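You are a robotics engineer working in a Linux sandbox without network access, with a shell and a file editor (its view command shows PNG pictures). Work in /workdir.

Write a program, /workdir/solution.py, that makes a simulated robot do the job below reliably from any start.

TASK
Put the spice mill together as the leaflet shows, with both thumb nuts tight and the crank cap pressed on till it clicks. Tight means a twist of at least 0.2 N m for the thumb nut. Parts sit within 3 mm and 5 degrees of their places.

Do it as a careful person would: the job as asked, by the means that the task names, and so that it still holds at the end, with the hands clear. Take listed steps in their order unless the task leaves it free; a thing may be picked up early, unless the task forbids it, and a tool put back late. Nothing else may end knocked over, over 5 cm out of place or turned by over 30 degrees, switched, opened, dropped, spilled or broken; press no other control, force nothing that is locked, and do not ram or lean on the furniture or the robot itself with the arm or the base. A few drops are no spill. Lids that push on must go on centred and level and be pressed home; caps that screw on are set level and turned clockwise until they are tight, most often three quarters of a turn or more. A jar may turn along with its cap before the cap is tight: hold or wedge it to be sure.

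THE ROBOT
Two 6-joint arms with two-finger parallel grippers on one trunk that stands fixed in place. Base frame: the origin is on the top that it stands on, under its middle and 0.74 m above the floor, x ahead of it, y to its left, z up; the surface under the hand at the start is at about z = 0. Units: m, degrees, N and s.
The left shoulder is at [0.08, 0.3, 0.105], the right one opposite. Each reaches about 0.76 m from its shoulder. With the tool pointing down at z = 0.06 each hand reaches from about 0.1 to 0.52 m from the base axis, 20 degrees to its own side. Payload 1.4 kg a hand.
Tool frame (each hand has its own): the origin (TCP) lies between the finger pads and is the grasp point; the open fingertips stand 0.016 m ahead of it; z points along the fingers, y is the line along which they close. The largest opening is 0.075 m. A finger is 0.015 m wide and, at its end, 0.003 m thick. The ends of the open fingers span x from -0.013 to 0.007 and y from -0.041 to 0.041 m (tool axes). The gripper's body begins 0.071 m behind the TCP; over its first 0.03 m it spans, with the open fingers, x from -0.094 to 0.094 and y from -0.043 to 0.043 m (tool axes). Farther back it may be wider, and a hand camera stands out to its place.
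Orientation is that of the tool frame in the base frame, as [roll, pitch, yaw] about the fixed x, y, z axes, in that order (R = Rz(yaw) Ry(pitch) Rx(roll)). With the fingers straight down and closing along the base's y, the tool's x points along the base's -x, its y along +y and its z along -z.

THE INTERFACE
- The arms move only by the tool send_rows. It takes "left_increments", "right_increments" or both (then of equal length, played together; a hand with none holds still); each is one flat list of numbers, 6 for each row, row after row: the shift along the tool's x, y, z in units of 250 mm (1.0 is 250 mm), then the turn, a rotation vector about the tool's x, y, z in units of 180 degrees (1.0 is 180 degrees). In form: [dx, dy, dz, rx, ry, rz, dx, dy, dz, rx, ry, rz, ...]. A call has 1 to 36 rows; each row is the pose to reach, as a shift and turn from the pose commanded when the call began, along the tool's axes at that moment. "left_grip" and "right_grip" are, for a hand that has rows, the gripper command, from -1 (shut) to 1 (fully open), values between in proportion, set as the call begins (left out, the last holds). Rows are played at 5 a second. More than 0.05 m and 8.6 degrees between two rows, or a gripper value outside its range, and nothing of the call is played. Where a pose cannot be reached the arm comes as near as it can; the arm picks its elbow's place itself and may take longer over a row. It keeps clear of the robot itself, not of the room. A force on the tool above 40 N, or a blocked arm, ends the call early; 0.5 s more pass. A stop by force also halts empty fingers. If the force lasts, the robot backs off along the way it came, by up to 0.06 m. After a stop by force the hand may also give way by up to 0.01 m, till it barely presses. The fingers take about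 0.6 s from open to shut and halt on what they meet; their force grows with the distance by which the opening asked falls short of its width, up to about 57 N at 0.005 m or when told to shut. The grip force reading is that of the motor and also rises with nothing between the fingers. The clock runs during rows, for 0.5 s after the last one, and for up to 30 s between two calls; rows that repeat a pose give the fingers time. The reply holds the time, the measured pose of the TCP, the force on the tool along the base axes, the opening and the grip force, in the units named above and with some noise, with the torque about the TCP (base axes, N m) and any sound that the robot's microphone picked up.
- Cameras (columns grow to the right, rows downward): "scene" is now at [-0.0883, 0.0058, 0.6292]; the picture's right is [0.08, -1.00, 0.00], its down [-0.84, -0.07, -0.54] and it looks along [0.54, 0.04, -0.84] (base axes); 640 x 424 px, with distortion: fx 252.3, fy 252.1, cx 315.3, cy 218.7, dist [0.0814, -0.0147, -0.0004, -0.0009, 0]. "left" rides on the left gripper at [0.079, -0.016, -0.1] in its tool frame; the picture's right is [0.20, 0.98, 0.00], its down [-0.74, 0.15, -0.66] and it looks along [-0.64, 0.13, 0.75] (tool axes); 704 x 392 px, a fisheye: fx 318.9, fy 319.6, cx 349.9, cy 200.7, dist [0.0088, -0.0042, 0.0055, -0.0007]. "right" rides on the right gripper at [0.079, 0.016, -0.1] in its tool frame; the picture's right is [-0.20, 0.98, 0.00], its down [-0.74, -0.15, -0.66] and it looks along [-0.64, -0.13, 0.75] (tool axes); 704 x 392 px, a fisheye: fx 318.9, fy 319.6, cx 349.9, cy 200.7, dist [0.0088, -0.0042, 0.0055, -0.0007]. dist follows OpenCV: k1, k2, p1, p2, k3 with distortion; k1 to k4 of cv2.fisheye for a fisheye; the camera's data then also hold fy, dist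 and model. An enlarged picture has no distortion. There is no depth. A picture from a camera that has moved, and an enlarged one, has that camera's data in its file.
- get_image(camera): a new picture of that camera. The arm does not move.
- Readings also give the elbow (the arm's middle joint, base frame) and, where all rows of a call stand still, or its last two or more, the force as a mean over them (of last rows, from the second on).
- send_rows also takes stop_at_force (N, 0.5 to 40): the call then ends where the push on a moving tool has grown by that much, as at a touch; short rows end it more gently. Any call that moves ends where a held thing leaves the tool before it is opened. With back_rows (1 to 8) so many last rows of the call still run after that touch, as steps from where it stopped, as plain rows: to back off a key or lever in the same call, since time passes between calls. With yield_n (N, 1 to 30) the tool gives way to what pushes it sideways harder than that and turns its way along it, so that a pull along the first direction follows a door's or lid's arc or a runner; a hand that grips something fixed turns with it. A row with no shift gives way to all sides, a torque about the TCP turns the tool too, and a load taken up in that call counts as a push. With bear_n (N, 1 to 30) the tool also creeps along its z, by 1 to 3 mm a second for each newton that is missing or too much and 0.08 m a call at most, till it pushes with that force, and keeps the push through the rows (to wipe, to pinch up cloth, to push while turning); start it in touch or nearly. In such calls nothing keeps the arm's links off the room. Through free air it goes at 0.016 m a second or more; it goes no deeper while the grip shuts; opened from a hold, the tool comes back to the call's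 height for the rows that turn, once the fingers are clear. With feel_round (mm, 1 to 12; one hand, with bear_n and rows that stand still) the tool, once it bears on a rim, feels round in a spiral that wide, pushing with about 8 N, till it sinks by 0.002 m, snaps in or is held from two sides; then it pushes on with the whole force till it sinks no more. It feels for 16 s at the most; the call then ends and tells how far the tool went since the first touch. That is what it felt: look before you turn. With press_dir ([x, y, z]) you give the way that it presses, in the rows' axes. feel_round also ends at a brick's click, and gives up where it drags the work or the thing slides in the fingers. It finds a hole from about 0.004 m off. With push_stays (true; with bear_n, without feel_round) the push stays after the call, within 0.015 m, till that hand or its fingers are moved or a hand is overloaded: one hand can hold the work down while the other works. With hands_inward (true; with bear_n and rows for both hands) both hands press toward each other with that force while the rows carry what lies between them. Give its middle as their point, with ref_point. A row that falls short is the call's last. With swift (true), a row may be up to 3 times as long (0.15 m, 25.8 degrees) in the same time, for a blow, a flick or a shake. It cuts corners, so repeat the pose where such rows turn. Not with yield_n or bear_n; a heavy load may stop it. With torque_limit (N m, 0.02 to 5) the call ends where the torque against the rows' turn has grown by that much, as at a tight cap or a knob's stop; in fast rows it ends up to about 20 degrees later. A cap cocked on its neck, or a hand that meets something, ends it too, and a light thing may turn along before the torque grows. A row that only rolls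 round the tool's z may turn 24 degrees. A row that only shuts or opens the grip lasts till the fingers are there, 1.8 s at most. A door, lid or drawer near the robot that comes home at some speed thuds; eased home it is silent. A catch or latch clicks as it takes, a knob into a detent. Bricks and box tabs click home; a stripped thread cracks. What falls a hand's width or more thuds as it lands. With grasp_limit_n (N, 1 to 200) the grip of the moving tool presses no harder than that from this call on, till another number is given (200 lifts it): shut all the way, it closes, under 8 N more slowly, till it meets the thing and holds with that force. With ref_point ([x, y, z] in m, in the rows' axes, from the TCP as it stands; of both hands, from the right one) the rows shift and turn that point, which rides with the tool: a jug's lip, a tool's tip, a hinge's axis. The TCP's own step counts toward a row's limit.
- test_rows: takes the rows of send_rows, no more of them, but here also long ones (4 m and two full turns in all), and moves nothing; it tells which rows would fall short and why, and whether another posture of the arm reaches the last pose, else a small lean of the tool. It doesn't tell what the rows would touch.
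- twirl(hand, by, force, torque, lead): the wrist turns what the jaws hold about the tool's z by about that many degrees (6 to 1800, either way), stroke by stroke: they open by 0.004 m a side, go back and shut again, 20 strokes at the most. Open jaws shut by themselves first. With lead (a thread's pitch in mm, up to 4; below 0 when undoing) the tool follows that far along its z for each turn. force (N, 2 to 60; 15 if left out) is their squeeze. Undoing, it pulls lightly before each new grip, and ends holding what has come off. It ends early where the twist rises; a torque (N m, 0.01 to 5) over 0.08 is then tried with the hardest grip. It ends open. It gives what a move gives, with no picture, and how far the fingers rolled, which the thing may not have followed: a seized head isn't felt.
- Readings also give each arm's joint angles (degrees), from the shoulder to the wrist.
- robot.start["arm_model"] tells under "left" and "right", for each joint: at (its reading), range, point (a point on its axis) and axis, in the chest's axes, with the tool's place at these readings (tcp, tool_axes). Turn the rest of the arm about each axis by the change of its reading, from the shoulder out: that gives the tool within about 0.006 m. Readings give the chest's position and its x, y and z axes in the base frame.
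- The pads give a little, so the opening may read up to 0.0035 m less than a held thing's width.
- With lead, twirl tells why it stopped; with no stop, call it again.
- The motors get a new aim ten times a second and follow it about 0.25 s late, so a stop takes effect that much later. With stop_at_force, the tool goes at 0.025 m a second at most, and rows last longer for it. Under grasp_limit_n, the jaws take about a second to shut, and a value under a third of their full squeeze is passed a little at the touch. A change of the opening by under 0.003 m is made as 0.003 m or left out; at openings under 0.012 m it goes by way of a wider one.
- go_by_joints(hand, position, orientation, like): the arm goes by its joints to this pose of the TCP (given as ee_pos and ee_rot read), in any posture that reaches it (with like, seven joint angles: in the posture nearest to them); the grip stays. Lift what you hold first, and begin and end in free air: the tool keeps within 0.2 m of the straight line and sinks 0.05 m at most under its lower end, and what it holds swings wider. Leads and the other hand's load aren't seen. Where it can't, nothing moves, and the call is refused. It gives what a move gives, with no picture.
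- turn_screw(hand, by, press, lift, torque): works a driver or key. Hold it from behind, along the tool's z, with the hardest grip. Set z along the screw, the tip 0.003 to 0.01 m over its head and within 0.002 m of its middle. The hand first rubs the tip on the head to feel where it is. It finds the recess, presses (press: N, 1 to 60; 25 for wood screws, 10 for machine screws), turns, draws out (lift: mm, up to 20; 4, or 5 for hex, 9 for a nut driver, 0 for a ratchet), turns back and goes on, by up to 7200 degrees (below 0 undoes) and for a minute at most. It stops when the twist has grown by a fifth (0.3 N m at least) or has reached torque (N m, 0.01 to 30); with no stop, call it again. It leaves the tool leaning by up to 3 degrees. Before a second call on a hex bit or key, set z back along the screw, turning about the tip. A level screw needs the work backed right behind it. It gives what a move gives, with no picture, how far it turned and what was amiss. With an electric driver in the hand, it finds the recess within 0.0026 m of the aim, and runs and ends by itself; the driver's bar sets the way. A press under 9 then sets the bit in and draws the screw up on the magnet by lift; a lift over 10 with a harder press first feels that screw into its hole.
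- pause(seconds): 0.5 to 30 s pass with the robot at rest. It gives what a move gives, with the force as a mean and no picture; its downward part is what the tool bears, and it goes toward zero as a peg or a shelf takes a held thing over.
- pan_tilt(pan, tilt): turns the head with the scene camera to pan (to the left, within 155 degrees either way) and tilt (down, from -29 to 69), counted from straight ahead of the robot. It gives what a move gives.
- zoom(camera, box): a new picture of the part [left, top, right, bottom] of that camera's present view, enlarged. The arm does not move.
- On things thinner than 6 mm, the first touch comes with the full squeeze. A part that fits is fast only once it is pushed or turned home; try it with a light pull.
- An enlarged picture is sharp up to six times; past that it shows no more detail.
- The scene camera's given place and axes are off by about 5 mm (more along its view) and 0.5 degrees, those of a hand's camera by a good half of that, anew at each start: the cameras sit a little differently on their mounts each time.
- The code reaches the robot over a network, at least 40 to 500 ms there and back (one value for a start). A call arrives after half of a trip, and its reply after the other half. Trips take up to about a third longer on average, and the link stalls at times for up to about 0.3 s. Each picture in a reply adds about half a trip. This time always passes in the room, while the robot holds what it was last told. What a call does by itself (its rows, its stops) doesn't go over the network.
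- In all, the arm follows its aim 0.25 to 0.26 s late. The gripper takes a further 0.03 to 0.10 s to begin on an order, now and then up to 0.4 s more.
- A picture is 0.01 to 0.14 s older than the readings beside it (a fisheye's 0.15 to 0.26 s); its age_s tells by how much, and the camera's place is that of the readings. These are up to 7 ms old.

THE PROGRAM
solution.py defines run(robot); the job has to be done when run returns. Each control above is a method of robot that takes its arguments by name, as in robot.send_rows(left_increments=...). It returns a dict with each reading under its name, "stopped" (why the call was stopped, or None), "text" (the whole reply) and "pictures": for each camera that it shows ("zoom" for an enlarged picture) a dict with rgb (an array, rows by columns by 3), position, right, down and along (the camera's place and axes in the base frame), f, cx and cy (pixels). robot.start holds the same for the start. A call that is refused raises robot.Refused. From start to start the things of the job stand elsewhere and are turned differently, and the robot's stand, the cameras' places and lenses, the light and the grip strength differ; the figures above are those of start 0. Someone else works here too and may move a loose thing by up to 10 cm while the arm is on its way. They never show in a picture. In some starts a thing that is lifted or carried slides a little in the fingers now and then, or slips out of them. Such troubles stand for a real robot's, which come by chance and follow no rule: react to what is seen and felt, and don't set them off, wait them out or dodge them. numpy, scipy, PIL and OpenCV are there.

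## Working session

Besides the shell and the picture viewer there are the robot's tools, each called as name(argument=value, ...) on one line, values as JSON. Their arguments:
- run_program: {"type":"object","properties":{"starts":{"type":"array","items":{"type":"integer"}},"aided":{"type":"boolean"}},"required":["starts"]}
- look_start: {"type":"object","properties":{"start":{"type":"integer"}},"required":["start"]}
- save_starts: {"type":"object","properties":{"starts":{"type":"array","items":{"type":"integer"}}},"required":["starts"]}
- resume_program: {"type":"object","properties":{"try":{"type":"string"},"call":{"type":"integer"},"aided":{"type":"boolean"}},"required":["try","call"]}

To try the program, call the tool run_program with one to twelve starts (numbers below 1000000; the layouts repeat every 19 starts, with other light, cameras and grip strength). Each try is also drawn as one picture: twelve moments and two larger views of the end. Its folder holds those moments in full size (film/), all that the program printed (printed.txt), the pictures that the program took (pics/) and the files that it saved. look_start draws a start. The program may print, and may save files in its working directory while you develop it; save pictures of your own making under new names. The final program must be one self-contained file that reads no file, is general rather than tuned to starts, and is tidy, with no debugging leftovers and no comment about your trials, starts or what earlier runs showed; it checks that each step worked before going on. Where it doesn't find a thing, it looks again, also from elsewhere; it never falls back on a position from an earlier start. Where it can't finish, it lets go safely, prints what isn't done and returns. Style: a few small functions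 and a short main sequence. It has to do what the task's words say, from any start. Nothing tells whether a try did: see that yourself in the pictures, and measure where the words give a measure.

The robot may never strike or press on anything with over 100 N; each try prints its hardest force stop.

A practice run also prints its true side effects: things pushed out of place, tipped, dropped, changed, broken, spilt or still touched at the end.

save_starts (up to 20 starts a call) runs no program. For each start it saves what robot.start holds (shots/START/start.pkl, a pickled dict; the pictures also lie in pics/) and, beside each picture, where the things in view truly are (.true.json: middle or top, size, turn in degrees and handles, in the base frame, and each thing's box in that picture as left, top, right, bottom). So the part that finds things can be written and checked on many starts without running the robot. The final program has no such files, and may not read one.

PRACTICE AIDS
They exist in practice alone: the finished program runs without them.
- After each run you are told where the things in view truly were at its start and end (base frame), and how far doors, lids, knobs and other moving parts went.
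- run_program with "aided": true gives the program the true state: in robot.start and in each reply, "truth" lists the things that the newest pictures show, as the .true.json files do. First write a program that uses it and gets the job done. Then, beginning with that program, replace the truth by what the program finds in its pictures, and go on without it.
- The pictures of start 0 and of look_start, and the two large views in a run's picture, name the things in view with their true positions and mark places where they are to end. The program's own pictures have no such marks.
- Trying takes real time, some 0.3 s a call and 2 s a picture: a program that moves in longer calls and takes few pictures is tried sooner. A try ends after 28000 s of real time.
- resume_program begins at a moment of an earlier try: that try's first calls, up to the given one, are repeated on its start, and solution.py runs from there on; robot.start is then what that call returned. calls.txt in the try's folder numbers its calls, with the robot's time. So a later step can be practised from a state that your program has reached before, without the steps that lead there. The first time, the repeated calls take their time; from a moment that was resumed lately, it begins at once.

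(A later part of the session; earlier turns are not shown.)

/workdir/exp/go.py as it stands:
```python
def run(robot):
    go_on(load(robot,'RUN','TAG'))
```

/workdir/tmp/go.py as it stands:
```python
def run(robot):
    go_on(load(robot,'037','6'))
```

```bash
cd /workdir; cat $(ls -d runs/* | tail -1)/log.txt | grep -v -E "^  (check)" | cut -c1-220; grep -E "layout|relay|TROUBLE|LANE|aside| -[0-9]\.[0-9] |no truth|swing.* (15|30|45)\)" tmp/o1.txt | cut -c1-60 | paste -sd' ' | sed 's/== /\n/g'
```

```text
plan crank cap 3.6 left 24 60 
  spot crank cap 0.86 [-1.02  1.57  2.69 -0.34  0.29 -0.04] #1
  spot crank cap 0.83 [ 0.98 -0.11 -1.25 -1.07  0.31  0.23] #2
  hold crank cap 16.5 52.2N 0.90 [-0.41 -0.51  0.39 -0.67  0.66  0.36] #3
  sight 0.90 [-1.99 -3.18 -0.25  0.38 -0.26 -0.18] #4
  spot crank 0.89 [-0.19  0.31  0.12 -0.14 -0.04  0.03] #5
  hold crank cap 16.5 52.3N 0.91 [-0.08 -0.01  0.02 -0.03  0.33  0.09] #6
  sight 0.91 [-1.89 -3.2  -0.35  0.38 -0.25 -0.18] #7
  align [ -1.32   3.62 -24.41  -0.58   0.5   -0.43]
  sight 0.86 [-1.06 -2.66 -0.24  0.64 -0.5   0.36] #8
  align [-0.78 -2.69  0.1  -0.53 -0.07 -4.58]
  sight 0.85 [ 0.11 -1.99 -0.39  0.59  0.11  0.06] #9
  align [-1.5  -0.55 -0.69 -0.27 -0.24  0.82]
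  sight 0.90 [ 0.86 -1.51 -0.44  0.67 -0.02  0.22] #10
  align [-1.64 -0.22 -1.39 -0.6   0.33  4.5 ]
   advance 2.6 [ 1.83 -0.17  8.12 -0.84 -0.55  0.12] [ 3.9 -3.   4.8]
   shake [ 1.66  0.51  7.47 -0.71 -0.41  0.12] [-0.1 -1.1  3.1]
   advance 1.5 [ 0.5  -0.71  7.29 -0.8  -0.45  0.21] [ 0.4 -0.9  5.3]
   shake [-0.23 -0.04  6.92 -0.58 -0.27  0.22] [-0.6  0.7  6.6]
  hold crank cap 16.5 52.6N 0.91 [-0.08  0.01 -0.01  0.1   0.47 -0.02] #11
  sight 0.86 [ 0.39 -1.46 -0.1   0.52 -0.04  0.44] #12
  align [-1.79  0.47 -5.62  0.76  0.06 -0.47]
  sight 0.90 [ 0.72 -1.55 -0.31  0.71 -0.03  0.18] #13
  align [-0.65  0.05 -0.71 -0.11  0.03  3.15]
  sight 0.90 [ 0.61 -1.75 -0.4   0.68  0.01  0.13] #14
  align [-0.77  0.28 -1.23  0.12 -0.07  2.62]
  sight 0.89 [ 0.93 -1.62 -0.14  0.75 -0.08  0.27] #15
  align [-0.22 -0.62  0.39 -0.05 -0.32  2.03]
   advance 2.3 [ 1.78  1.09  8.35 -0.58 -0.42  0.09] [ 3.3 -3.6  4.7]
   shake [ 1.07  1.57  7.68 -0.44 -0.14  0.14] [-0.1  0.7  1.9]
   advance 1.7 [ 0.32 -1.14  7.65 -0.65 -0.35  0.14] [ 2.  -1.6  7.1]
   shake [-0.1   0.13  7.05 -0.37 -0.06  0.34] [ 2.3 -2.6  9.5]
  hold crank cap 16.5 51.9N 0.91 [-0.04  0.01  0.    0.07  0.21 -0.01] #16
  sight 0.86 [ 0.71 -1.42 -0.1   0.63 -0.01  0.36] #17
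  align [-2.63 -0.37 -5.17  0.57 -0.07 -0.5 ]
  sight 0.89 [ 0.16 -1.97 -0.4   0.61  0.08  0.06] #18
  align [ 0.39  0.77 -0.88  0.14 -0.22  2.05]
  sight 0.91 [-0.   -2.15 -0.52  0.66  0.08  0.05] #19
  align [-0.47  0.64 -1.58 -0.08  0.16  3.02]
  sight 0.90 [ 0.33 -2.02 -0.51  0.75 -0.02  0.1 ] #20
  align [-0.41 -0.11 -0.66 -0.3  -0.06  2.02]
   advance 2.7 [-1.15  1.3   1.18  0.14  0.37  0.17] [ 3.6 -4.3  3.7]
  press 8 [-2.64  2.86  2.26  0.5   0.72  0.19] [ 0.9 -1.4  5.8]
   NOTE 722 send_rows heard: snap {'heard': 'snap'}
  press 14 [-3.35  3.49  0.27  0.84  0.94  0.13] [-0.6 -1.  11.4]
  press 20 [-4.08  4.59 -0.87  1.32  1.18  0.21] [-1.1  1.3 16.3]
  press 26 [-3.94  5.47 -6.84  2.14  1.77  0.23] [-2.  1. 21.]
TRUTH burr spindle [-10.68   2.12 107.  ] -154.0 1 [0.052, 0.162]
TRUTH mill crank [-12.96 -34.86 157.  ] -94.0 2 [0.139, 0.176]
TRUTH crank cap [-10.69   1.12 163.  ] 29.0 1 [0.153, 0.172]
  sight 0.93 [ 0.41 -2.64 -0.68  0.66  0.18  0.1 ] #21
  spot crank cap 0.87 [-3.29  1.92  3.9  -1.64 -1.42 -0.1 ] #22
  confirm crank cap True [-3.29  1.92  3.9  -1.64 -1.42 -0.1 ]
Fitting the crank cap: the crank cap is not on its seat.
plan crank cap 6.1 right 24 150 
  spot crank cap 0.85 [ 0.21 -8.94  1.41  2.25  0.87 -1.34] #23
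  spot crank cap 0.87 [-1.06  0.47 -0.52  0.74  0.51  0.04] #24
  hold crank cap 16.5 51.9N 0.81 [-0.92  0.8   0.69  0.43  0.04 -0.3 ] #25
   NOTE 744 send_rows heard: pop {'heard': 'pop'}
  sight 0.89 [-1.67  5.16 -0.59 -0.8  -0.11  0.44] #26
  spot crank 0.82 [ 0.78  0.79 -0.05 -0.04  0.25 -1.94] #27
  hold crank cap 16.5 52.2N 0.79 [-0.35  0.31  1.12  1.48 -0.42 -0.73] #28
  sight 0.90 [-1.66  5.24 -0.58 -0.82 -0.12  0.44] #29
  align [ -1.41  -4.83 -17.4    1.57   1.38   0.26]
  sight 0.93 [-0.86  2.33 -0.1  -0.38 -0.09 -0.17] #30
  align [-1.69  3.23 -0.79 -0.93  0.22  0.45]
  sight 0.93 [-0.97  2.36 -0.17 -0.32 -0.08 -0.09] #31
  align [-0.76  0.53 -0.86 -0.75  0.84 -0.99]
  sight 0.92 [-1.29  2.79  0.19 -0.22 -0.11 -0.05] #32
  align [-0.59  0.15 -0.87 -0.88  0.66 -0.6 ]
   advance 5.1 [ 2.89  3.13  9.17  1.08 -1.27  0.29] [-2.1 -2.2 -0.3]
   shake [ 3.18  3.68  6.21  1.01 -1.07  0.09] [0.3 0.7 0.5]
   advance 0.2 [ 1.46  1.27  0.76  0.46 -0.36 -0.07] [-3.1 -2.  -1. ]
  press 8 [ 4.28  4.93  2.92  0.37 -0.16 -0.15] [0.2 0.5 7.5]
  press 14 [ 4.21  4.82  1.88  0.16 -0.08  0.01] [ 0.6  0.6 13.4]
  press 20 [  8.17   8.76 -11.53  -0.25   0.36  -0.03] [ 1.7  3.8 13. ]
  press 26 [  9.44  10.96 -32.78  -1.78   2.08   0.13] [ 2.7  2.3 19.4]
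TRUTH burr spindle [-10.68   2.12 107.  ] -153.0 1 [0.052, 0.162]
TRUTH mill crank [-12.97 -35.86 155.  ] -93.0 6 [0.134, 0.177]
TRUTH crank cap [-14.57  17.15 106.  ] -42.0 31 [0.094, 0.119]
  sight 0.85 [-0.12  3.2  -1.22 -0.83 -0.04 -0.4 ] #33
  spot crank cap 0.32 [ 1.79 -2.04 -1.37  1.09  0.74  0.59] #34
  confirm crank cap False [ 0.  0.  0. -0. -0. -0.]
Fitting the crank cap: the crank cap is not on its seat.

layout 0 [0.33 0.18] plan drawer -2.6 left 16 0  relay 2.4 right 40 [ 0.23 -0.06] -59.99999999999999 
layout 1 [ 0.33 -0.06] 
layout 2 [ 0.33 -0.12] plan drawer -2.2 right 8 0  relay 5.0 right 0 [ 0.17 -0.03] 59.99999999999999 
layout 4 [ 0.32 -0.02] plan crank -4.2 right 16 150 aside relay 3.1 right 0 [ 0.37 -0.31] -149.99999999999997 
layout 5 [0.33 0.03] plan thumb nut 9.9 left 0 -60 aside relay 10.0 right 0 [ 0.13 -0.09] 0.0   swing right (16, 75, 30) plan crank -7.3 right 40 -150  relay 4.2 right 0 [0.16 0.04] -90.00000000000001 
layout 6 [0.33 0.03] plan drawer -0.5 right 8 180  relay 7.2 right 16 [ 0.47 -0.24] 180.0   swing right (16, 75, 30) plan crank cap -3.7 left 24 -30  relay 1.1 left 0 [0.13 0.  ] -30.00000000000003 
layout 7 [0.36 0.18] 
layout 8 [ 0.32 -0.06] plan crank -10.6 right 0 30 aside relay 5.4 right 0 [ 0.3  -0.42] 119.99999999999999 
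layout 9 [0.33 0.17] 
layout 10 [0.27 0.03] plan crank cap 4.6 right 16 60 aside relay 6.1 left 0 [ 0.19 -0.12] 119.99999999999999 plan drawer -3.4 left 0 0  relay -1.6 left 0 [0.29 0.27] 59.99999999999999 plan crank -4.7 left 8 30  relay -1.6 right 0 [ 0.22 -0.17] -90.00000000000001 
layout 11 [ 0.33 -0.02] plan thumb nut 9.6 left 0 -90 aside relay 9.6 right 0 [0.13 0.12] 0.0 plan crank -4.5 right 16 150  relay 3.3 right 0 [0.16 0.07] -90.00000000000001 
layout 12 [ 0.33 -0.03] plan thumb nut 9.4 left 0 -75 aside relay 9.5 left 0 [0.13 0.09] 0.0 plan crank -9.3 right 24 -150  relay 2.7 right 0 [ 0.23 -0.18] -59.99999999999999 
layout 13 [ 0.32 -0.02] plan thumb nut 9.6 left 0 -75 aside relay 9.6 left 0 [0.28 0.24] 59.99999999999999 
layout 14 [ 0.32 -0.06] 
layout 15 [ 0.33 -0.07] plan ring burr 8.8 right 0 60 aside relay 8.9 right 0 [ 0.37 -0.33] -59.99999999999999 
layout 16 [ 0.33 -0.06] plan ring burr 8.8 right 0 60 aside relay 8.9 left 0 [0.13 0.09] -30.00000000000003 plan crank -4.9 right 16 150  relay 2.4 right 16 [0.16 0.04] -90.00000000000001 
layout 17 [0.32 0.18] plan thumb nut 7.6 left 0 -90 aside relay 8.2 right 16 [0.37 0.  ] -30.00000000000003 plan crank 3.0 left 16 30 aside relay 6.1 right 0 [ 0.37 -0.08] -90.00000000000001 plan drawer -2.2 left 16 0  relay -1.2 left 16 [ 0.19 -0.14] -90.00000000000001 plan thumb nut -0.0 left 0 75  relay 3.3 left 40 [ 0.16 -0.06] -120.00000000000001 plan crank cap -2.0 left 8 105  relay 3.3 left 0 [0.22 0.  ] -90.00000000000001 
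layout 18 [ 0.32 -0.02] plan drawer -2.6 left 0 0  relay 8.5 left 0 [0.29 0.36] -59.99999999999999
```

```bash
cd /workdir; ls; wc -l src/* exp/common.py; cat mk.sh res.sh ed.py
```

```text
bund.py
bundle.py
calib_an.py
dev.py
dims.json
dims2.json
ed.py
exp
fing.py
kin0.py
kin1.py
mk.sh
models0.py
mont.py
old
pics
plot.py
pm.py
res.sh
runs
shots
solution.py
src
start0
tmp
tools.py
   21 src/a_head.py
   37 src/b_geo.py
   51 src/c_kin.py
   95 src/d_shape.py
  100 src/e_parts.py
  132 src/f_view.py
   63 src/fa_survey.py
  176 src/g_arm.py
  104 src/h_plan.py
  183 src/i_bench.py
  215 src/j_handle.py
  232 src/k_steps.py
   71 exp/common.py
 1480 total
#!/bin/bash
cd /workdir
export LC_ALL=C
cat src/[a-z]*_*.py exp/common.py "$@" > /workdir/solution.py
#!/bin/bash
cd /workdir; sed "s/RUN/$1/; s/TAG/$2/" exp/go.py > tmp/go.py; ./mk.sh tmp/go.py; grep "CHECKPOINT $2 " runs/$1*/log.txt
def sub(f,a,b):
    f='/workdir/'+f if '/' in f else __import__('glob').glob(f'/workdir/src/{f}_*.py')[0]
    s=open(f).read(); assert s.count(a)==1,(f,a,s.count(a)); open(f,'w').write(s.replace(a,b))
def cut(f,a,b,new):
    f=__import__('glob').glob(f'/workdir/src/{f}_*.py')[0]
    s=open(f).read(); assert s.count(a)==1,(f,a,s.count(a)); i=s.index(a); j=s.index(b,i+1) if b else len(s); open(f,'w').write(s[:i]+new+s[j:])
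```

```bash
cd /workdir; cat src/k_steps.py
```

```text
# ---------------------------------------------------------------- the steps of the leaflet

def fit_drawer(bench, drawer):
    if not bench.on_mill(drawer.T):
        slide_in(bench, drawer)
    push_home(bench, drawer, bench.mill.T @ drawer.seat @ pose((0.035, 0, 0)))


def slide_in(bench, drawer):
    for part in bench.parts[1:]:
        if in_lane(bench, part) and part is not bench.spindle:
            fetch(bench, part, aside=True)
    arm, seat = fetch(bench, drawer)
    bench.go(arm, seat @ pose((-0.075, 0, 0.01)) @ inv(arm.hold))
    for side, up in ((0, 0), (0, 0), (0.8, 0.5), (-0.8, 0.5), (0, -1), (0, 1.5)):
        aim = seat @ pose((0, side * MM, up * MM))
        align(bench, arm, aim @ pose((-0.0595, 0, 0.008), y=1.5), (1.5, 0.5, 1.5, 1, 1, 1), (0.093, 0, 0))
        align(bench, arm, aim @ pose((-0.0595, 0, 0.002), y=1.5), (1.5, 0.5, 2, 1, 1, 1), (0.093, 0, 0), rounds=1)
        if advance(arm, aim @ pose((-0.04, 0, 0.002), y=1.5), seat[:3, 0], 7) < 4 and advance(arm, aim @ pose((0, 0, 0.001)), seat[:3, 0], 14) < 15:
            return release(arm)
        arm.glide(seat @ pose((-0.063, 0, 0.003)) @ inv(arm.hold), step=4)
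    raise Trouble("the drawer does not go in")


def push_home(bench, drawer, home):
    """Pushes the drawer home by its knob with the shut fingers."""
    tips, knob = Thing("fingertips", CAP, tips=13), home @ pose((-0.029, 0, 0))
    tables = [ease_table(arm, bench.room(arm, drawer), tips, knob, knob[:3, 0] * -60)[:, 0] for arm in bench.arms]
    k, i = np.unravel_index(np.argmax(tables), np.shape(tables))
    arm, grip = bench.arms[k], grip_on(tips, 0, TILTS[i])
    bench.go(arm, knob @ pose((-0.06, 0, 0)) @ grip, opening=0)
    bench.sight(arm)
    for x in (-40, -20, 0, 12, -30):
        arm.glide(knob @ pose((x * MM, 0, 0)) @ grip, step=4)
        if DEBUG: print('  poke', x, apart(knob @ grip, arm.T, (0, 0, 0)), arm.force)
    confirm(bench, arm, drawer, home)


def fit_ring(bench, ring):
    arm, seat = fetch(bench, ring)
    bench.go(arm, moved(seat, z=28) @ inv(arm.hold))
    lower(bench, arm, seat, 16, -1)
    release(arm)
    confirm(bench, arm, ring, seat)


def fit_spindle(bench, spindle):
    arm, seat = fetch(bench, spindle)
    bench.go(arm, moved(seat, z=48) @ inv(arm.hold))
    lower(bench, arm, seat, 37, 12, within=(1, 1, 2, 1, 1, 30), rounds=2)
    lower(bench, arm, seat, 11, -1, within=(0.4, 0.4, 1.5, 0.8, 0.8, 30))
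    release(arm)
    confirm(bench, arm, spindle, seat)


def fit_hopper(bench, hopper):
    arm, seat = fetch(bench, hopper)
    bench.go(arm, moved(seat, z=104) @ inv(arm.hold))
    lower(bench, arm, seat, 55, 24, within=(0.6, 0.6, 2, 0.7, 0.7, 1), point=(0, 0, 0.04))
    lower(bench, arm, seat, 24, -1, within=(0.5, 0.5, 1.5, 0.7, 0.7, 0.5))
    release(arm)
    confirm(bench, arm, hopper, seat)


def fit_nut(bench, nut):
    if not bench.on_mill(nut.T):
        arm, seat = fetch(bench, nut)
        bench.go(arm, moved(seat, z=35) @ inv(arm.hold))
        lower(bench, arm, seat, 20, 8, within=(0.4, 0.4, 1, 0.7, 0.7, 20))
        release(arm)
    confirm(bench, screw_down(bench, nut), nut, bench.mill.T @ nut.seat)


def widest_swing(bench, nut):
    """The arm, tilt, middle heading and half stroke with which a nut on its stud is best turned."""
    options = []
    for arm in bench.arms:
        table = ease_table(arm, bench.room(arm, nut), nut, bench.mill.T @ nut.seat, (0, 0, 10))
        for half in range(15, 91, 15):
            least = grey_erosion(table, (1, half * 2 // 15 + 1), mode="wrap")
            i, j = np.unravel_index(least.argmax(), least.shape)
            options.append((min(least[i, j], 5) + 0.1 * half - 99 * (least[i, j] < 0), arm, TILTS[i], ALL_ROUND[j], half))
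    if DEBUG: print('swing', [(round(float(o[0]), 1), o[1].name, *o[2:]) for o in options if o[0] > 0])
    return max(options, key=lambda option: option[0])[1:]


def arc(first, last, step):
    """Tool poses, step degrees apart, on the clockwise turn about an upright axis that leads from one pose to another."""
    move = last @ inv(first)
    pivot, turn = pose((*np.linalg.solve(np.eye(2) - move[:2, :2], move[:2, 3]), 0)), heading(move) % 360 - 360
    return [pivot @ pose((0, 0, move[2, 3] * s), z=turn * s) @ inv(pivot) @ first for s in np.linspace(0, 1, int(-turn / step) + 2)]


def spot_nut(bench, arm, nut, doubt):
    if not bench.spot(arm, nut, (doubt, doubt, 2, 0.05, 0.05, 0.05)):
        raise Trouble("the thumb nut is not to be seen on its stud")


def screw_down(bench, nut):
    """Runs a nut down its stud, stroke by stroke, until it is tight; gives the arm that did it."""
    arm, tilt, middle, half = widest_swing(bench, nut)
    first, last = (grip_on(nut, middle + turn, tilt) @ pose((-MM, 0, 0)) for turn in (half, -half))
    nut.T, step = bench.mill.T @ nut.seat @ pose((0, 0, 7 * MM)), 20 - 0.3 * tilt
    bench.go(arm, moved(nut.T, z=25) @ last, opening=42)
    bench.sight(arm)
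    arm.glide(nut.T @ last, step=4)
    spot_nut(bench, arm, nut, 2)
    end = nut.T @ last
    arm.follow(arc(nut.T @ first, end, 7)[::-1])
    spot_nut(bench, arm, nut, 4)
    last = inv(nut.T) @ end
    stiff, height = False, nut.T[2, 3]
    for stroke in range(1, 2200 // half):
        path = arc(nut.T @ first, moved(nut.T, z=-0.5) @ last, step)
        arm.settle(path[0], (0, 0, 0.01), (1.8, 1.8, 1.5, 2, 2, 6), tries=2)
        if stiff and tighten(arm):
            let_go(arm, nut.width)
            return arm
        arm.grip(0, grasp_limit_n=30)
        arm.follow(path[1 + stiff:], swift=True)
        if DEBUG: print('  stroke', stroke, arm.torque, round(arm.opening, 1), apart(bench.mill.T @ nut.seat, nut.T, (0, 0, 0))[:3], (inv(path[-1]) @ arm.T)[:3, 3] * 1000, bench.robot.t)
        stiff = abs(arm.torque[2]) > 0.17
        arm.grip(40)
        arm.follow(path[::-1], swift=True)
        if stroke % 3 == 0:
            spot_nut(bench, arm, nut, 1.5)
            stiff, height = stiff or nut.T[2, 3] > height - 0.3 * MM, nut.T[2, 3]
    let_go(arm, nut.width)
    raise Trouble("the thumb nut does not get tight")


def tighten(arm):
    """Twists the nut harder and harder with the full grip; tells whether it holds well over the asked twist."""
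    arm.grip(0, grasp_limit_n=200)
    start, axis, twists = arm.T, pose(apply(arm.T, (0, 0, 0.01))), []
    for ahead in range(4, 15, 2):
        arm.play([inverse(arm.side, axis @ pose(z=-ahead) @ inv(axis) @ start) + arm.lag.mean(0)] * 3)
        if DEBUG: print('   tighten', ahead, arm.torque, round(heading(arm.T), 1), arm.aim - arm.q, arm.reply[arm.name + '_grasp_force'])
        twists.append(abs(arm.torque[2]))
        if not 0.02 * ahead - 0.03 < twists[-1] < 0.5:
            break
    return max(twists) > 0.35


def find_hex(bench, arm):
    """Measures where the top of the spindle stands, and how its hexagon is turned."""
    spindle = bench.spindle
    spindle.T = bench.mill.T @ spindle.seat
    bench.sight(arm)
    view, others = arm.look(apply(spindle.T, TIP.middle), 0.015), bench.blinds(spindle, arm)
    centred = view.locate(TIP, spindle.T, (1.2, 1.2, 0.3, 0, 0, 20), others=others)[0]
    poses = [pose(centred[:3, 3], z=heading(spindle.T) + turn) for turn in range(-30, 30, 6)]
    fits = [view.fit(TIP, T, T, (1, 1, 0.3, 0, 0, 4), T, others, 0.3) for T in poses]
    T, share = max(fits, key=lambda found: found[1])
    if DEBUG: print('  hex', np.array([f[1] for f in fits]), apart(spindle.T, T, (0, 0, 0)), snap(view, [(TIP, T, others)], 'hex'))
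    if share < 0.5:
        raise Trouble("the top of the spindle is not to be seen")
    spindle.T = T
    return (heading(inv(bench.mill.T) @ T) + 30) % 60 - 30


def fit_crank(bench, crank):
    arm, seat = fetch(bench, crank)
    bench.go(arm, moved(seat, z=48) @ inv(arm.hold))
    turn = find_hex(bench, arm)
    turn = max((turn, turn - np.copysign(60, turn)),
               key=lambda a: min(4, joint_room(arm, moved(seat, z=28) @ pose(z=a) @ inv(arm.hold))) - 0.02 * abs(a))
    seat = moved(seat, *(bench.spindle.T - seat)[:2, 3] / MM)
    arm.glide(moved(seat, z=28) @ pose(z=turn) @ inv(arm.hold), step=6)
    lower(bench, arm, seat @ pose(z=turn), 22, -1, within=(0.4, 0.4, 1, 0.7, 0.7, 1.5))
    here = pose((arm.T @ arm.hold)[:3, 3], z=heading(seat))
    arm.follow([here @ pose(z=a) @ inv(arm.hold) for a in np.linspace(turn, -np.clip(turn, -7, 7), 10)])
    arm.settle(here @ inv(arm.hold), arm.hold[:3, 3], (1.5, 1.5, 2, 1.5, 1.5, 0.7))
    release(arm)
    confirm(bench, arm, crank, seat, play=6)
    if DEBUG: show_truth(bench, 'mill crank', 'burr spindle')


def fit_cap(bench, cap):
    arm, seat = fetch(bench, cap)
    bench.go(arm, moved(seat, z=35) @ inv(arm.hold))
    bench.sight(arm)
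    bench.spot(arm, bench.crank, (1.2, 1.2, 0.3, 0.3, 0.3, 2))
    seat = moved(seat, *(bench.crank.T - seat)[:2, 3] / MM)
    lower(bench, arm, seat, 11, 3, within=(0.4, 0.4, 1, 0.7, 0.7, 20))
    for force in (8, 14, 20, 26):
        arm.press(DOWN * force, arm.hold[:3, 3])
        if DEBUG: print('  press', force, apart(seat, arm.T @ arm.hold, (0, 0, 0)), arm.force)
    release(arm)
    if DEBUG: show_truth(bench, 'mill crank', 'burr spindle', 'crank cap')
    confirm(bench, arm, cap, seat)


# ---------------------------------------------------------------- the job

def install(bench, part, step):
    """Does one step; after a mishap it frees the hands, looks again and starts the step anew."""
    for _ in range(TRIES):
        try:
            free_hands(bench)
            bench.survey()
            bench.search()
            step(bench, part)
            part.fitted = True
            if DEBUG: save(bench, str(bench.parts.index(part)))
            return
        except (Trouble, bench.robot.Refused) as trouble:
            print(f"Fitting the {part.name}: {trouble}.")
            if DEBUG: say(bench.robot.n, part.name, trouble)
    raise Trouble(f"the {part.name} could not be fitted")


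def run(robot):
    if DEBUG: robot = Tap(robot)
    bench = Bench(robot)
    for arm in bench.arms:
        arm.wake()
    bench.find_mill()
    bench.find_leaflet()
    bench.survey()
    bench.calibrate()
    if DEBUG: report(bench); save(bench, 'wake')
    go_on(bench)


def go_on(bench):
    steps = (fit_drawer, fit_ring, fit_spindle, fit_hopper, fit_nut, fit_nut, fit_crank, fit_cap)
    for part, step in zip(bench.parts, steps):
        if not part.fitted:
            install(bench, part, step)
    bench.rest(*bench.arms)
    if DEBUG: show_truth(bench, *NAME)
```

```bash
cd /workdir; cat src/j_handle.py
```

```text
# ---------------------------------------------------------------- handling parts

DOWN = np.array([0, 0, -1.0])
PECKS = [(0, 0), (0, 0), (0.9, 0), (-0.9, 0), (0, 0.8), (0, -0.8), (1.7, 0), (-1.7, 0)]


def measure_hold(arm):
    """Measures how the part sits in the fingers; tells whether that was plain to see."""
    part, grasp = arm.part, arm.T @ pose((0, 0, 0.01))
    if not arm.holds():
        raise Trouble(f"the {part.name} is not in the fingers")
    view = arm.look(apply(arm.T @ arm.hold, part.shape.middle), part.shape.radius + 8 * MM)
    T, share = view.locate(part.shape, arm.T @ arm.hold, (1.5, 0.5, 1.5, 0.7, 1.5, 0.7), grasp)
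    if share < 0.62:
        slid = view.locate(part.shape, arm.T @ arm.hold, (5, 0.7, 5, 3, 12, 8), grasp, guesses=100, fits=6)
        T, share = slid if slid[1] > share + 0.05 else (T, share)
    if DEBUG: print(f'  hold {part.name} {arm.opening:.1f} {arm.reply.get(arm.name + "_grasp_force")}N {share:.2f}', untwist(inv(arm.T) @ T @ inv(arm.hold)) / UNITS, snap(view, [(part.shape, T, ())], 'hold'))
    if share > 0.45:
        arm.hold = inv(arm.T) @ T
    return share > 0.45


def check_hold(arm):
    if not measure_hold(arm):
        raise Trouble(f"the {arm.part.name} sits askew in the fingers")


def way_out(bench, part, T):
    """The shift (mm) that frees a part from the table, or from the mill if it is there."""
    off = apply(inv(bench.mill.T), T[:3, 3]) / MM - part.seat[:3, 3] / MM
    if part is bench.drawer and off[0] > -70 and abs(off[1]) < 15 and off[0] < 40:
        return bench.mill.T[:3, :3] @ (-72 - off[0], 0, 0)
    return 0, 0, max(0, part.entry[2] + 6 - off[2]) if bench.on_mill(T) else 25


def take(bench, arm, part, grip):
    bench.go(arm, part.T @ grip @ pose((0, 0, -45 * MM)), opening=gape(part))
    for doubt, back in (((10, 10, 5, 1, 1, 4), 12), ((2, 2, 2, 0.7, 0.7, 1), 0)):
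        if not bench.spot(arm, part, doubt):
            arm.glide(arm.T @ pose((0, 0, -30 * MM)))
            bench.rest(arm)
            part.T = None
            raise Trouble(f"the {part.name} is not where it was")
        arm.glide(part.T @ grip @ pose((0, 0, -back * MM)), step=8 if back else 4)
    arm.settle(part.T @ grip, (0, 0, 0.01), (1, 1, 1, 1.2, 1.2, 1.5))
    arm.grip(0, grasp_limit_n=200)
    arm.part, arm.hold = part, inv(arm.T) @ part.T
    arm.hold[1, 3] -= apply(arm.hold, (0, 0, (part.tips + 5) * MM))[1]
    arm.glide(moved(arm.T, *way_out(bench, part, part.T)), step=5)
    check_hold(arm)


def let_go(arm, width):
    """Takes the strain off, opens the fingers and backs away."""
    arm.play([arm.q + arm.lead(np.zeros(6))] * 2)
    arm.grip(min(75, width + 14))
    arm.glide(arm.T @ pose((0, 0, -35 * MM)))


def release(arm):
    part, arm.part = arm.part, None
    part.T = arm.T @ arm.hold
    let_go(arm, part.width)


def set_down(bench, arm, T):
    bench.go(arm, moved(T, z=25) @ inv(arm.hold))
    measure_hold(arm)
    arm.glide(moved(T, z=-4) @ inv(arm.hold), step=4)
    part = arm.part
    release(arm)
    part.T = pose((*part.T[:2, 3], T[2, 3]), z=heading(part.T))


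def free_places(bench, part):
    """Places on the table, between the arms, with room for the part in any turn."""
    others = Room([piece for thing in bench.things(part) for piece in solid(thing)] + [(np.eye(4), c) for c in ROBOT.pieces]
                  + ([] if bench.drawer.fitted or part is bench.drawer else [(bench.mill.T, DRAWER_LANE)]))
    middle = part.shape.middle * (1, 1, 0)
    rim = lathe((norm(part.shape.corners[:, :2] - middle[:2], axis=1).max() / MM, 5), (0, 5), sides=16)
    places = [(others.gap(pose((x, y, 0)), rim), (x, y, 0)) for x in np.arange(0.13, 0.46, 0.03) for y in np.arange(-0.39, 0.4, 0.03)
              if (abs(apply(inv(bench.mill.T), (x, y, 0))[:2] + (0.03, 0)) < (0.27, 0.48)).all()]
    chosen = []
    for gap, place in sorted(places, key=lambda p: 60 * abs(p[1][1]) - min(p[0], 40)):
        if gap > 10 and len(chosen) < 12 and all(norm(np.subtract(place, other)) > 0.065 for other in chosen):
            chosen.append(place)
    return chosen


def free_hands(bench):
    """After a mishap: puts back on the table a part that is still held, and forgets the place of one that is lost."""
    for arm in bench.arms:
        part = arm.part
        if arm.holds():
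            arm.glide(moved(arm.T, *way_out(bench, part, arm.T @ arm.hold)), step=5)
            room, places = bench.room(arm), [pose(place, z=turn) @ pose(part.shape.middle * (-1, -1, 0))
                                             for place in free_places(bench, part) for turn in ALL_ROUND[::2]]
            places = [moved(bench.block.T, z=8) @ pose(z=turn) for turn in ALL_ROUND] if part is bench.spindle else places
            set_down(bench, arm, max(places, key=lambda T: ease(arm, room, [T @ inv(arm.hold)], gape(part))))
        elif part:
            part.T, arm.part = None, None
            let_go(arm, part.width)


def fitting_tables(bench, part):
    entry = bench.mill.T[:3, :3] @ part.entry
    rooms = {arm: bench.room(arm, part, *(() if part is not bench.drawer else [p for p in bench.parts if in_lane(bench, p)])) for arm in bench.arms}
    tables = {arm: ease_table(arm, rooms[arm], part, bench.mill.T @ part.seat, entry) for arm in bench.arms}
    return {arm: grey_opening(table, (1, part.swing // 15 + 1), mode="wrap") for arm, table in tables.items()}


def in_lane(bench, part):
    return part.T is not None and Room([(bench.mill.T, DRAWER_LANE)]).gap(part.T, part.shape.cloud) == 0


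def plan_fit(bench, part, taking, fitting):
    """The best (ease, arm, grip, seat) for taking the part straight to its seat."""
    options = [(*pair_up(part, taking[arm], fitting[arm], range(0, 360, 360 // part.turns)), arm) for arm in bench.arms]
    score, tilt, head, turn, arm = max(options, key=lambda option: option[0])
    return score, arm, grip_on(part, head, tilt), bench.mill.T @ part.seat @ pose(z=turn)


def plan_relay(bench, part, taking, fitting):
    """The best (ease, arm, grip, pose) for moving the part to a place on the table from which it can be fitted."""
    options, rooms = [(-np.inf,) * 4], {arm: bench.room(arm, part) for arm in bench.arms}
    round_part = norm(part.shape.middle[:2]) < MM
    for place, turn in itertools.product(free_places(bench, part), ALL_ROUND[::2]):
        T = pose(place, z=turn) @ pose(part.shape.middle * (-1, -1, 0))
        if round_part and turn:
            tables = {arm: np.roll(table, -2, axis=1) for arm, table in tables.items()}
        else:
            tables = {arm: ease_table(arm, rooms[arm], part, T, headings=ALL_ROUND if round_part else part.headings) for arm in bench.arms}
        onward = plan_fit(bench, part, tables, fitting)[0]
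        for arm in bench.arms:
            score, tilt, head, _ = pair_up(part, taking[arm], tables[arm], [0])
            options.append((min(score, onward) + 0.1 * min(abs(score - onward), 10), arm, grip_on(part, head, tilt), T))
    return max(options, key=lambda option: option[0])


def fetch(bench, part, aside=False):
    """Takes the part with a hand that can fit it, moving it over the table first if need be; or just moves it aside."""
    if part.T is None:
        raise Trouble(f"the {part.name} is not to be found")
    for _ in range(3):
        taking = {arm: ease_table(arm, bench.room(arm, part), part, part.T) for arm in bench.arms}
        fitting = fitting_tables(bench, part)
        score, arm, grip, seat = plan_fit(bench, part, taking, fitting)
        if DEBUG: print('plan', part.name, round(score, 1), arm.name, round(180 - lean(grip)), round(heading(grip @ pose(y=180))), 'aside' if aside else '')
        relay = plan_relay(bench, part, taking, fitting) if aside or (score < 0 and part is not bench.spindle) else (-np.inf,)
        if DEBUG and len(relay) > 1: print('relay', round(relay[0], 1), relay[1].name, round(180 - lean(relay[2])), relay[3][:2, 3], heading(relay[3]))
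        if max(relay[0], -np.inf if aside else score) < -8:
            break
        if not aside and relay[0] < score + 2:
            take(bench, arm, part, grip)
            return arm, seat
        _, arm, grip, T = relay
        take(bench, arm, part, grip)
        set_down(bench, arm, T)
        if aside:
            return arm, T
    raise Trouble(f"no hand can take the {part.name}")


def align(bench, arm, T, within=(0.4, 0.4, 1, 0.8, 0.8, 1), point=(0, 0, 0), rounds=4):
    """Brings a point of the held part to its place in a pose near the mill, by eye."""
    check_hold(arm)
    for _ in range(rounds):
        bench.sight(arm)
        at = apply(arm.hold, point)
        error = apart(arm.T, T @ inv(arm.hold), at)
        if DEBUG: print('  align', error)
        if (abs(error) < np.multiply(within, 1.3)).all():
            break
        if abs(error).max() > 4:
            arm.glide(T @ inv(arm.hold), step=4)
        arm.settle(T @ inv(arm.hold), at, within)


def advance(arm, T, way, stride=6):
    """Moves the held part along a way to a pose, in short strides; tells how far (mm) from there it is held up."""
    def left():
        return (T - arm.T @ arm.hold)[:3, 3] @ way / MM
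    stalls = 0
    while left() > 1.2 and stalls < 3:
        before, step = left(), min(left(), stride)
        arm.glide(moved(T, *(way * (step - before))) @ inv(arm.hold), step=3)
        if DEBUG: print('   advance', round(before - step, 1), apart(T, arm.T @ arm.hold, (0, 0, 0)), arm.force)
        if before - left() < 0.5 * step and left() > 1.2:
            arm.press(way * (4 + 2 * stalls), arm.hold[:3, 3], shake=0.5)
            if DEBUG: print('   shake', apart(T, arm.T @ arm.hold, (0, 0, 0)), arm.force)
            T = pose((arm.T @ arm.hold - T)[:3, 3] + way * left() * MM) @ T
            stalls += 1 if before - left() > 1.5 else 2
    return left()


def lower(bench, arm, seat, start, goal, **aim):
    """Lowers the held part from one height over its seat to another (mm), trying a little aside if it catches."""
    for peck in PECKS:
        target = moved(seat, *(pose(z=heading(arm.T))[:2, :2] @ peck))
        align(bench, arm, moved(target, z=start), **aim)
        if advance(arm, moved(target, z=goal), DOWN) < 4:
            return
        arm.glide(moved(arm.T, z=max(3, start - (arm.T @ arm.hold - seat)[2, 3] / MM)), step=3)
    raise Trouble(f"the {arm.part.name} does not go in")


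def confirm(bench, arm, part, seat, play=1.5):
    """Checks by eye that a part sits on its seat, in which it may have so many degrees of play."""
    part.T = seat
    bench.sight(arm)
    seen = bench.spot(arm, part, (1, 1, 3, play, play, play) if part.entry[2] else (3, 1, 1, 1, 1, 1))
    error = apart(seat, part.T, (0, 0, 0))
    if DEBUG: print('  confirm', part.name, seen, error)
    if not seen or norm(error[:3]) > 2.5 or norm(error[3:5]) > 2.5 + play:
        raise Trouble(f"the {part.name} is not on its seat")
```

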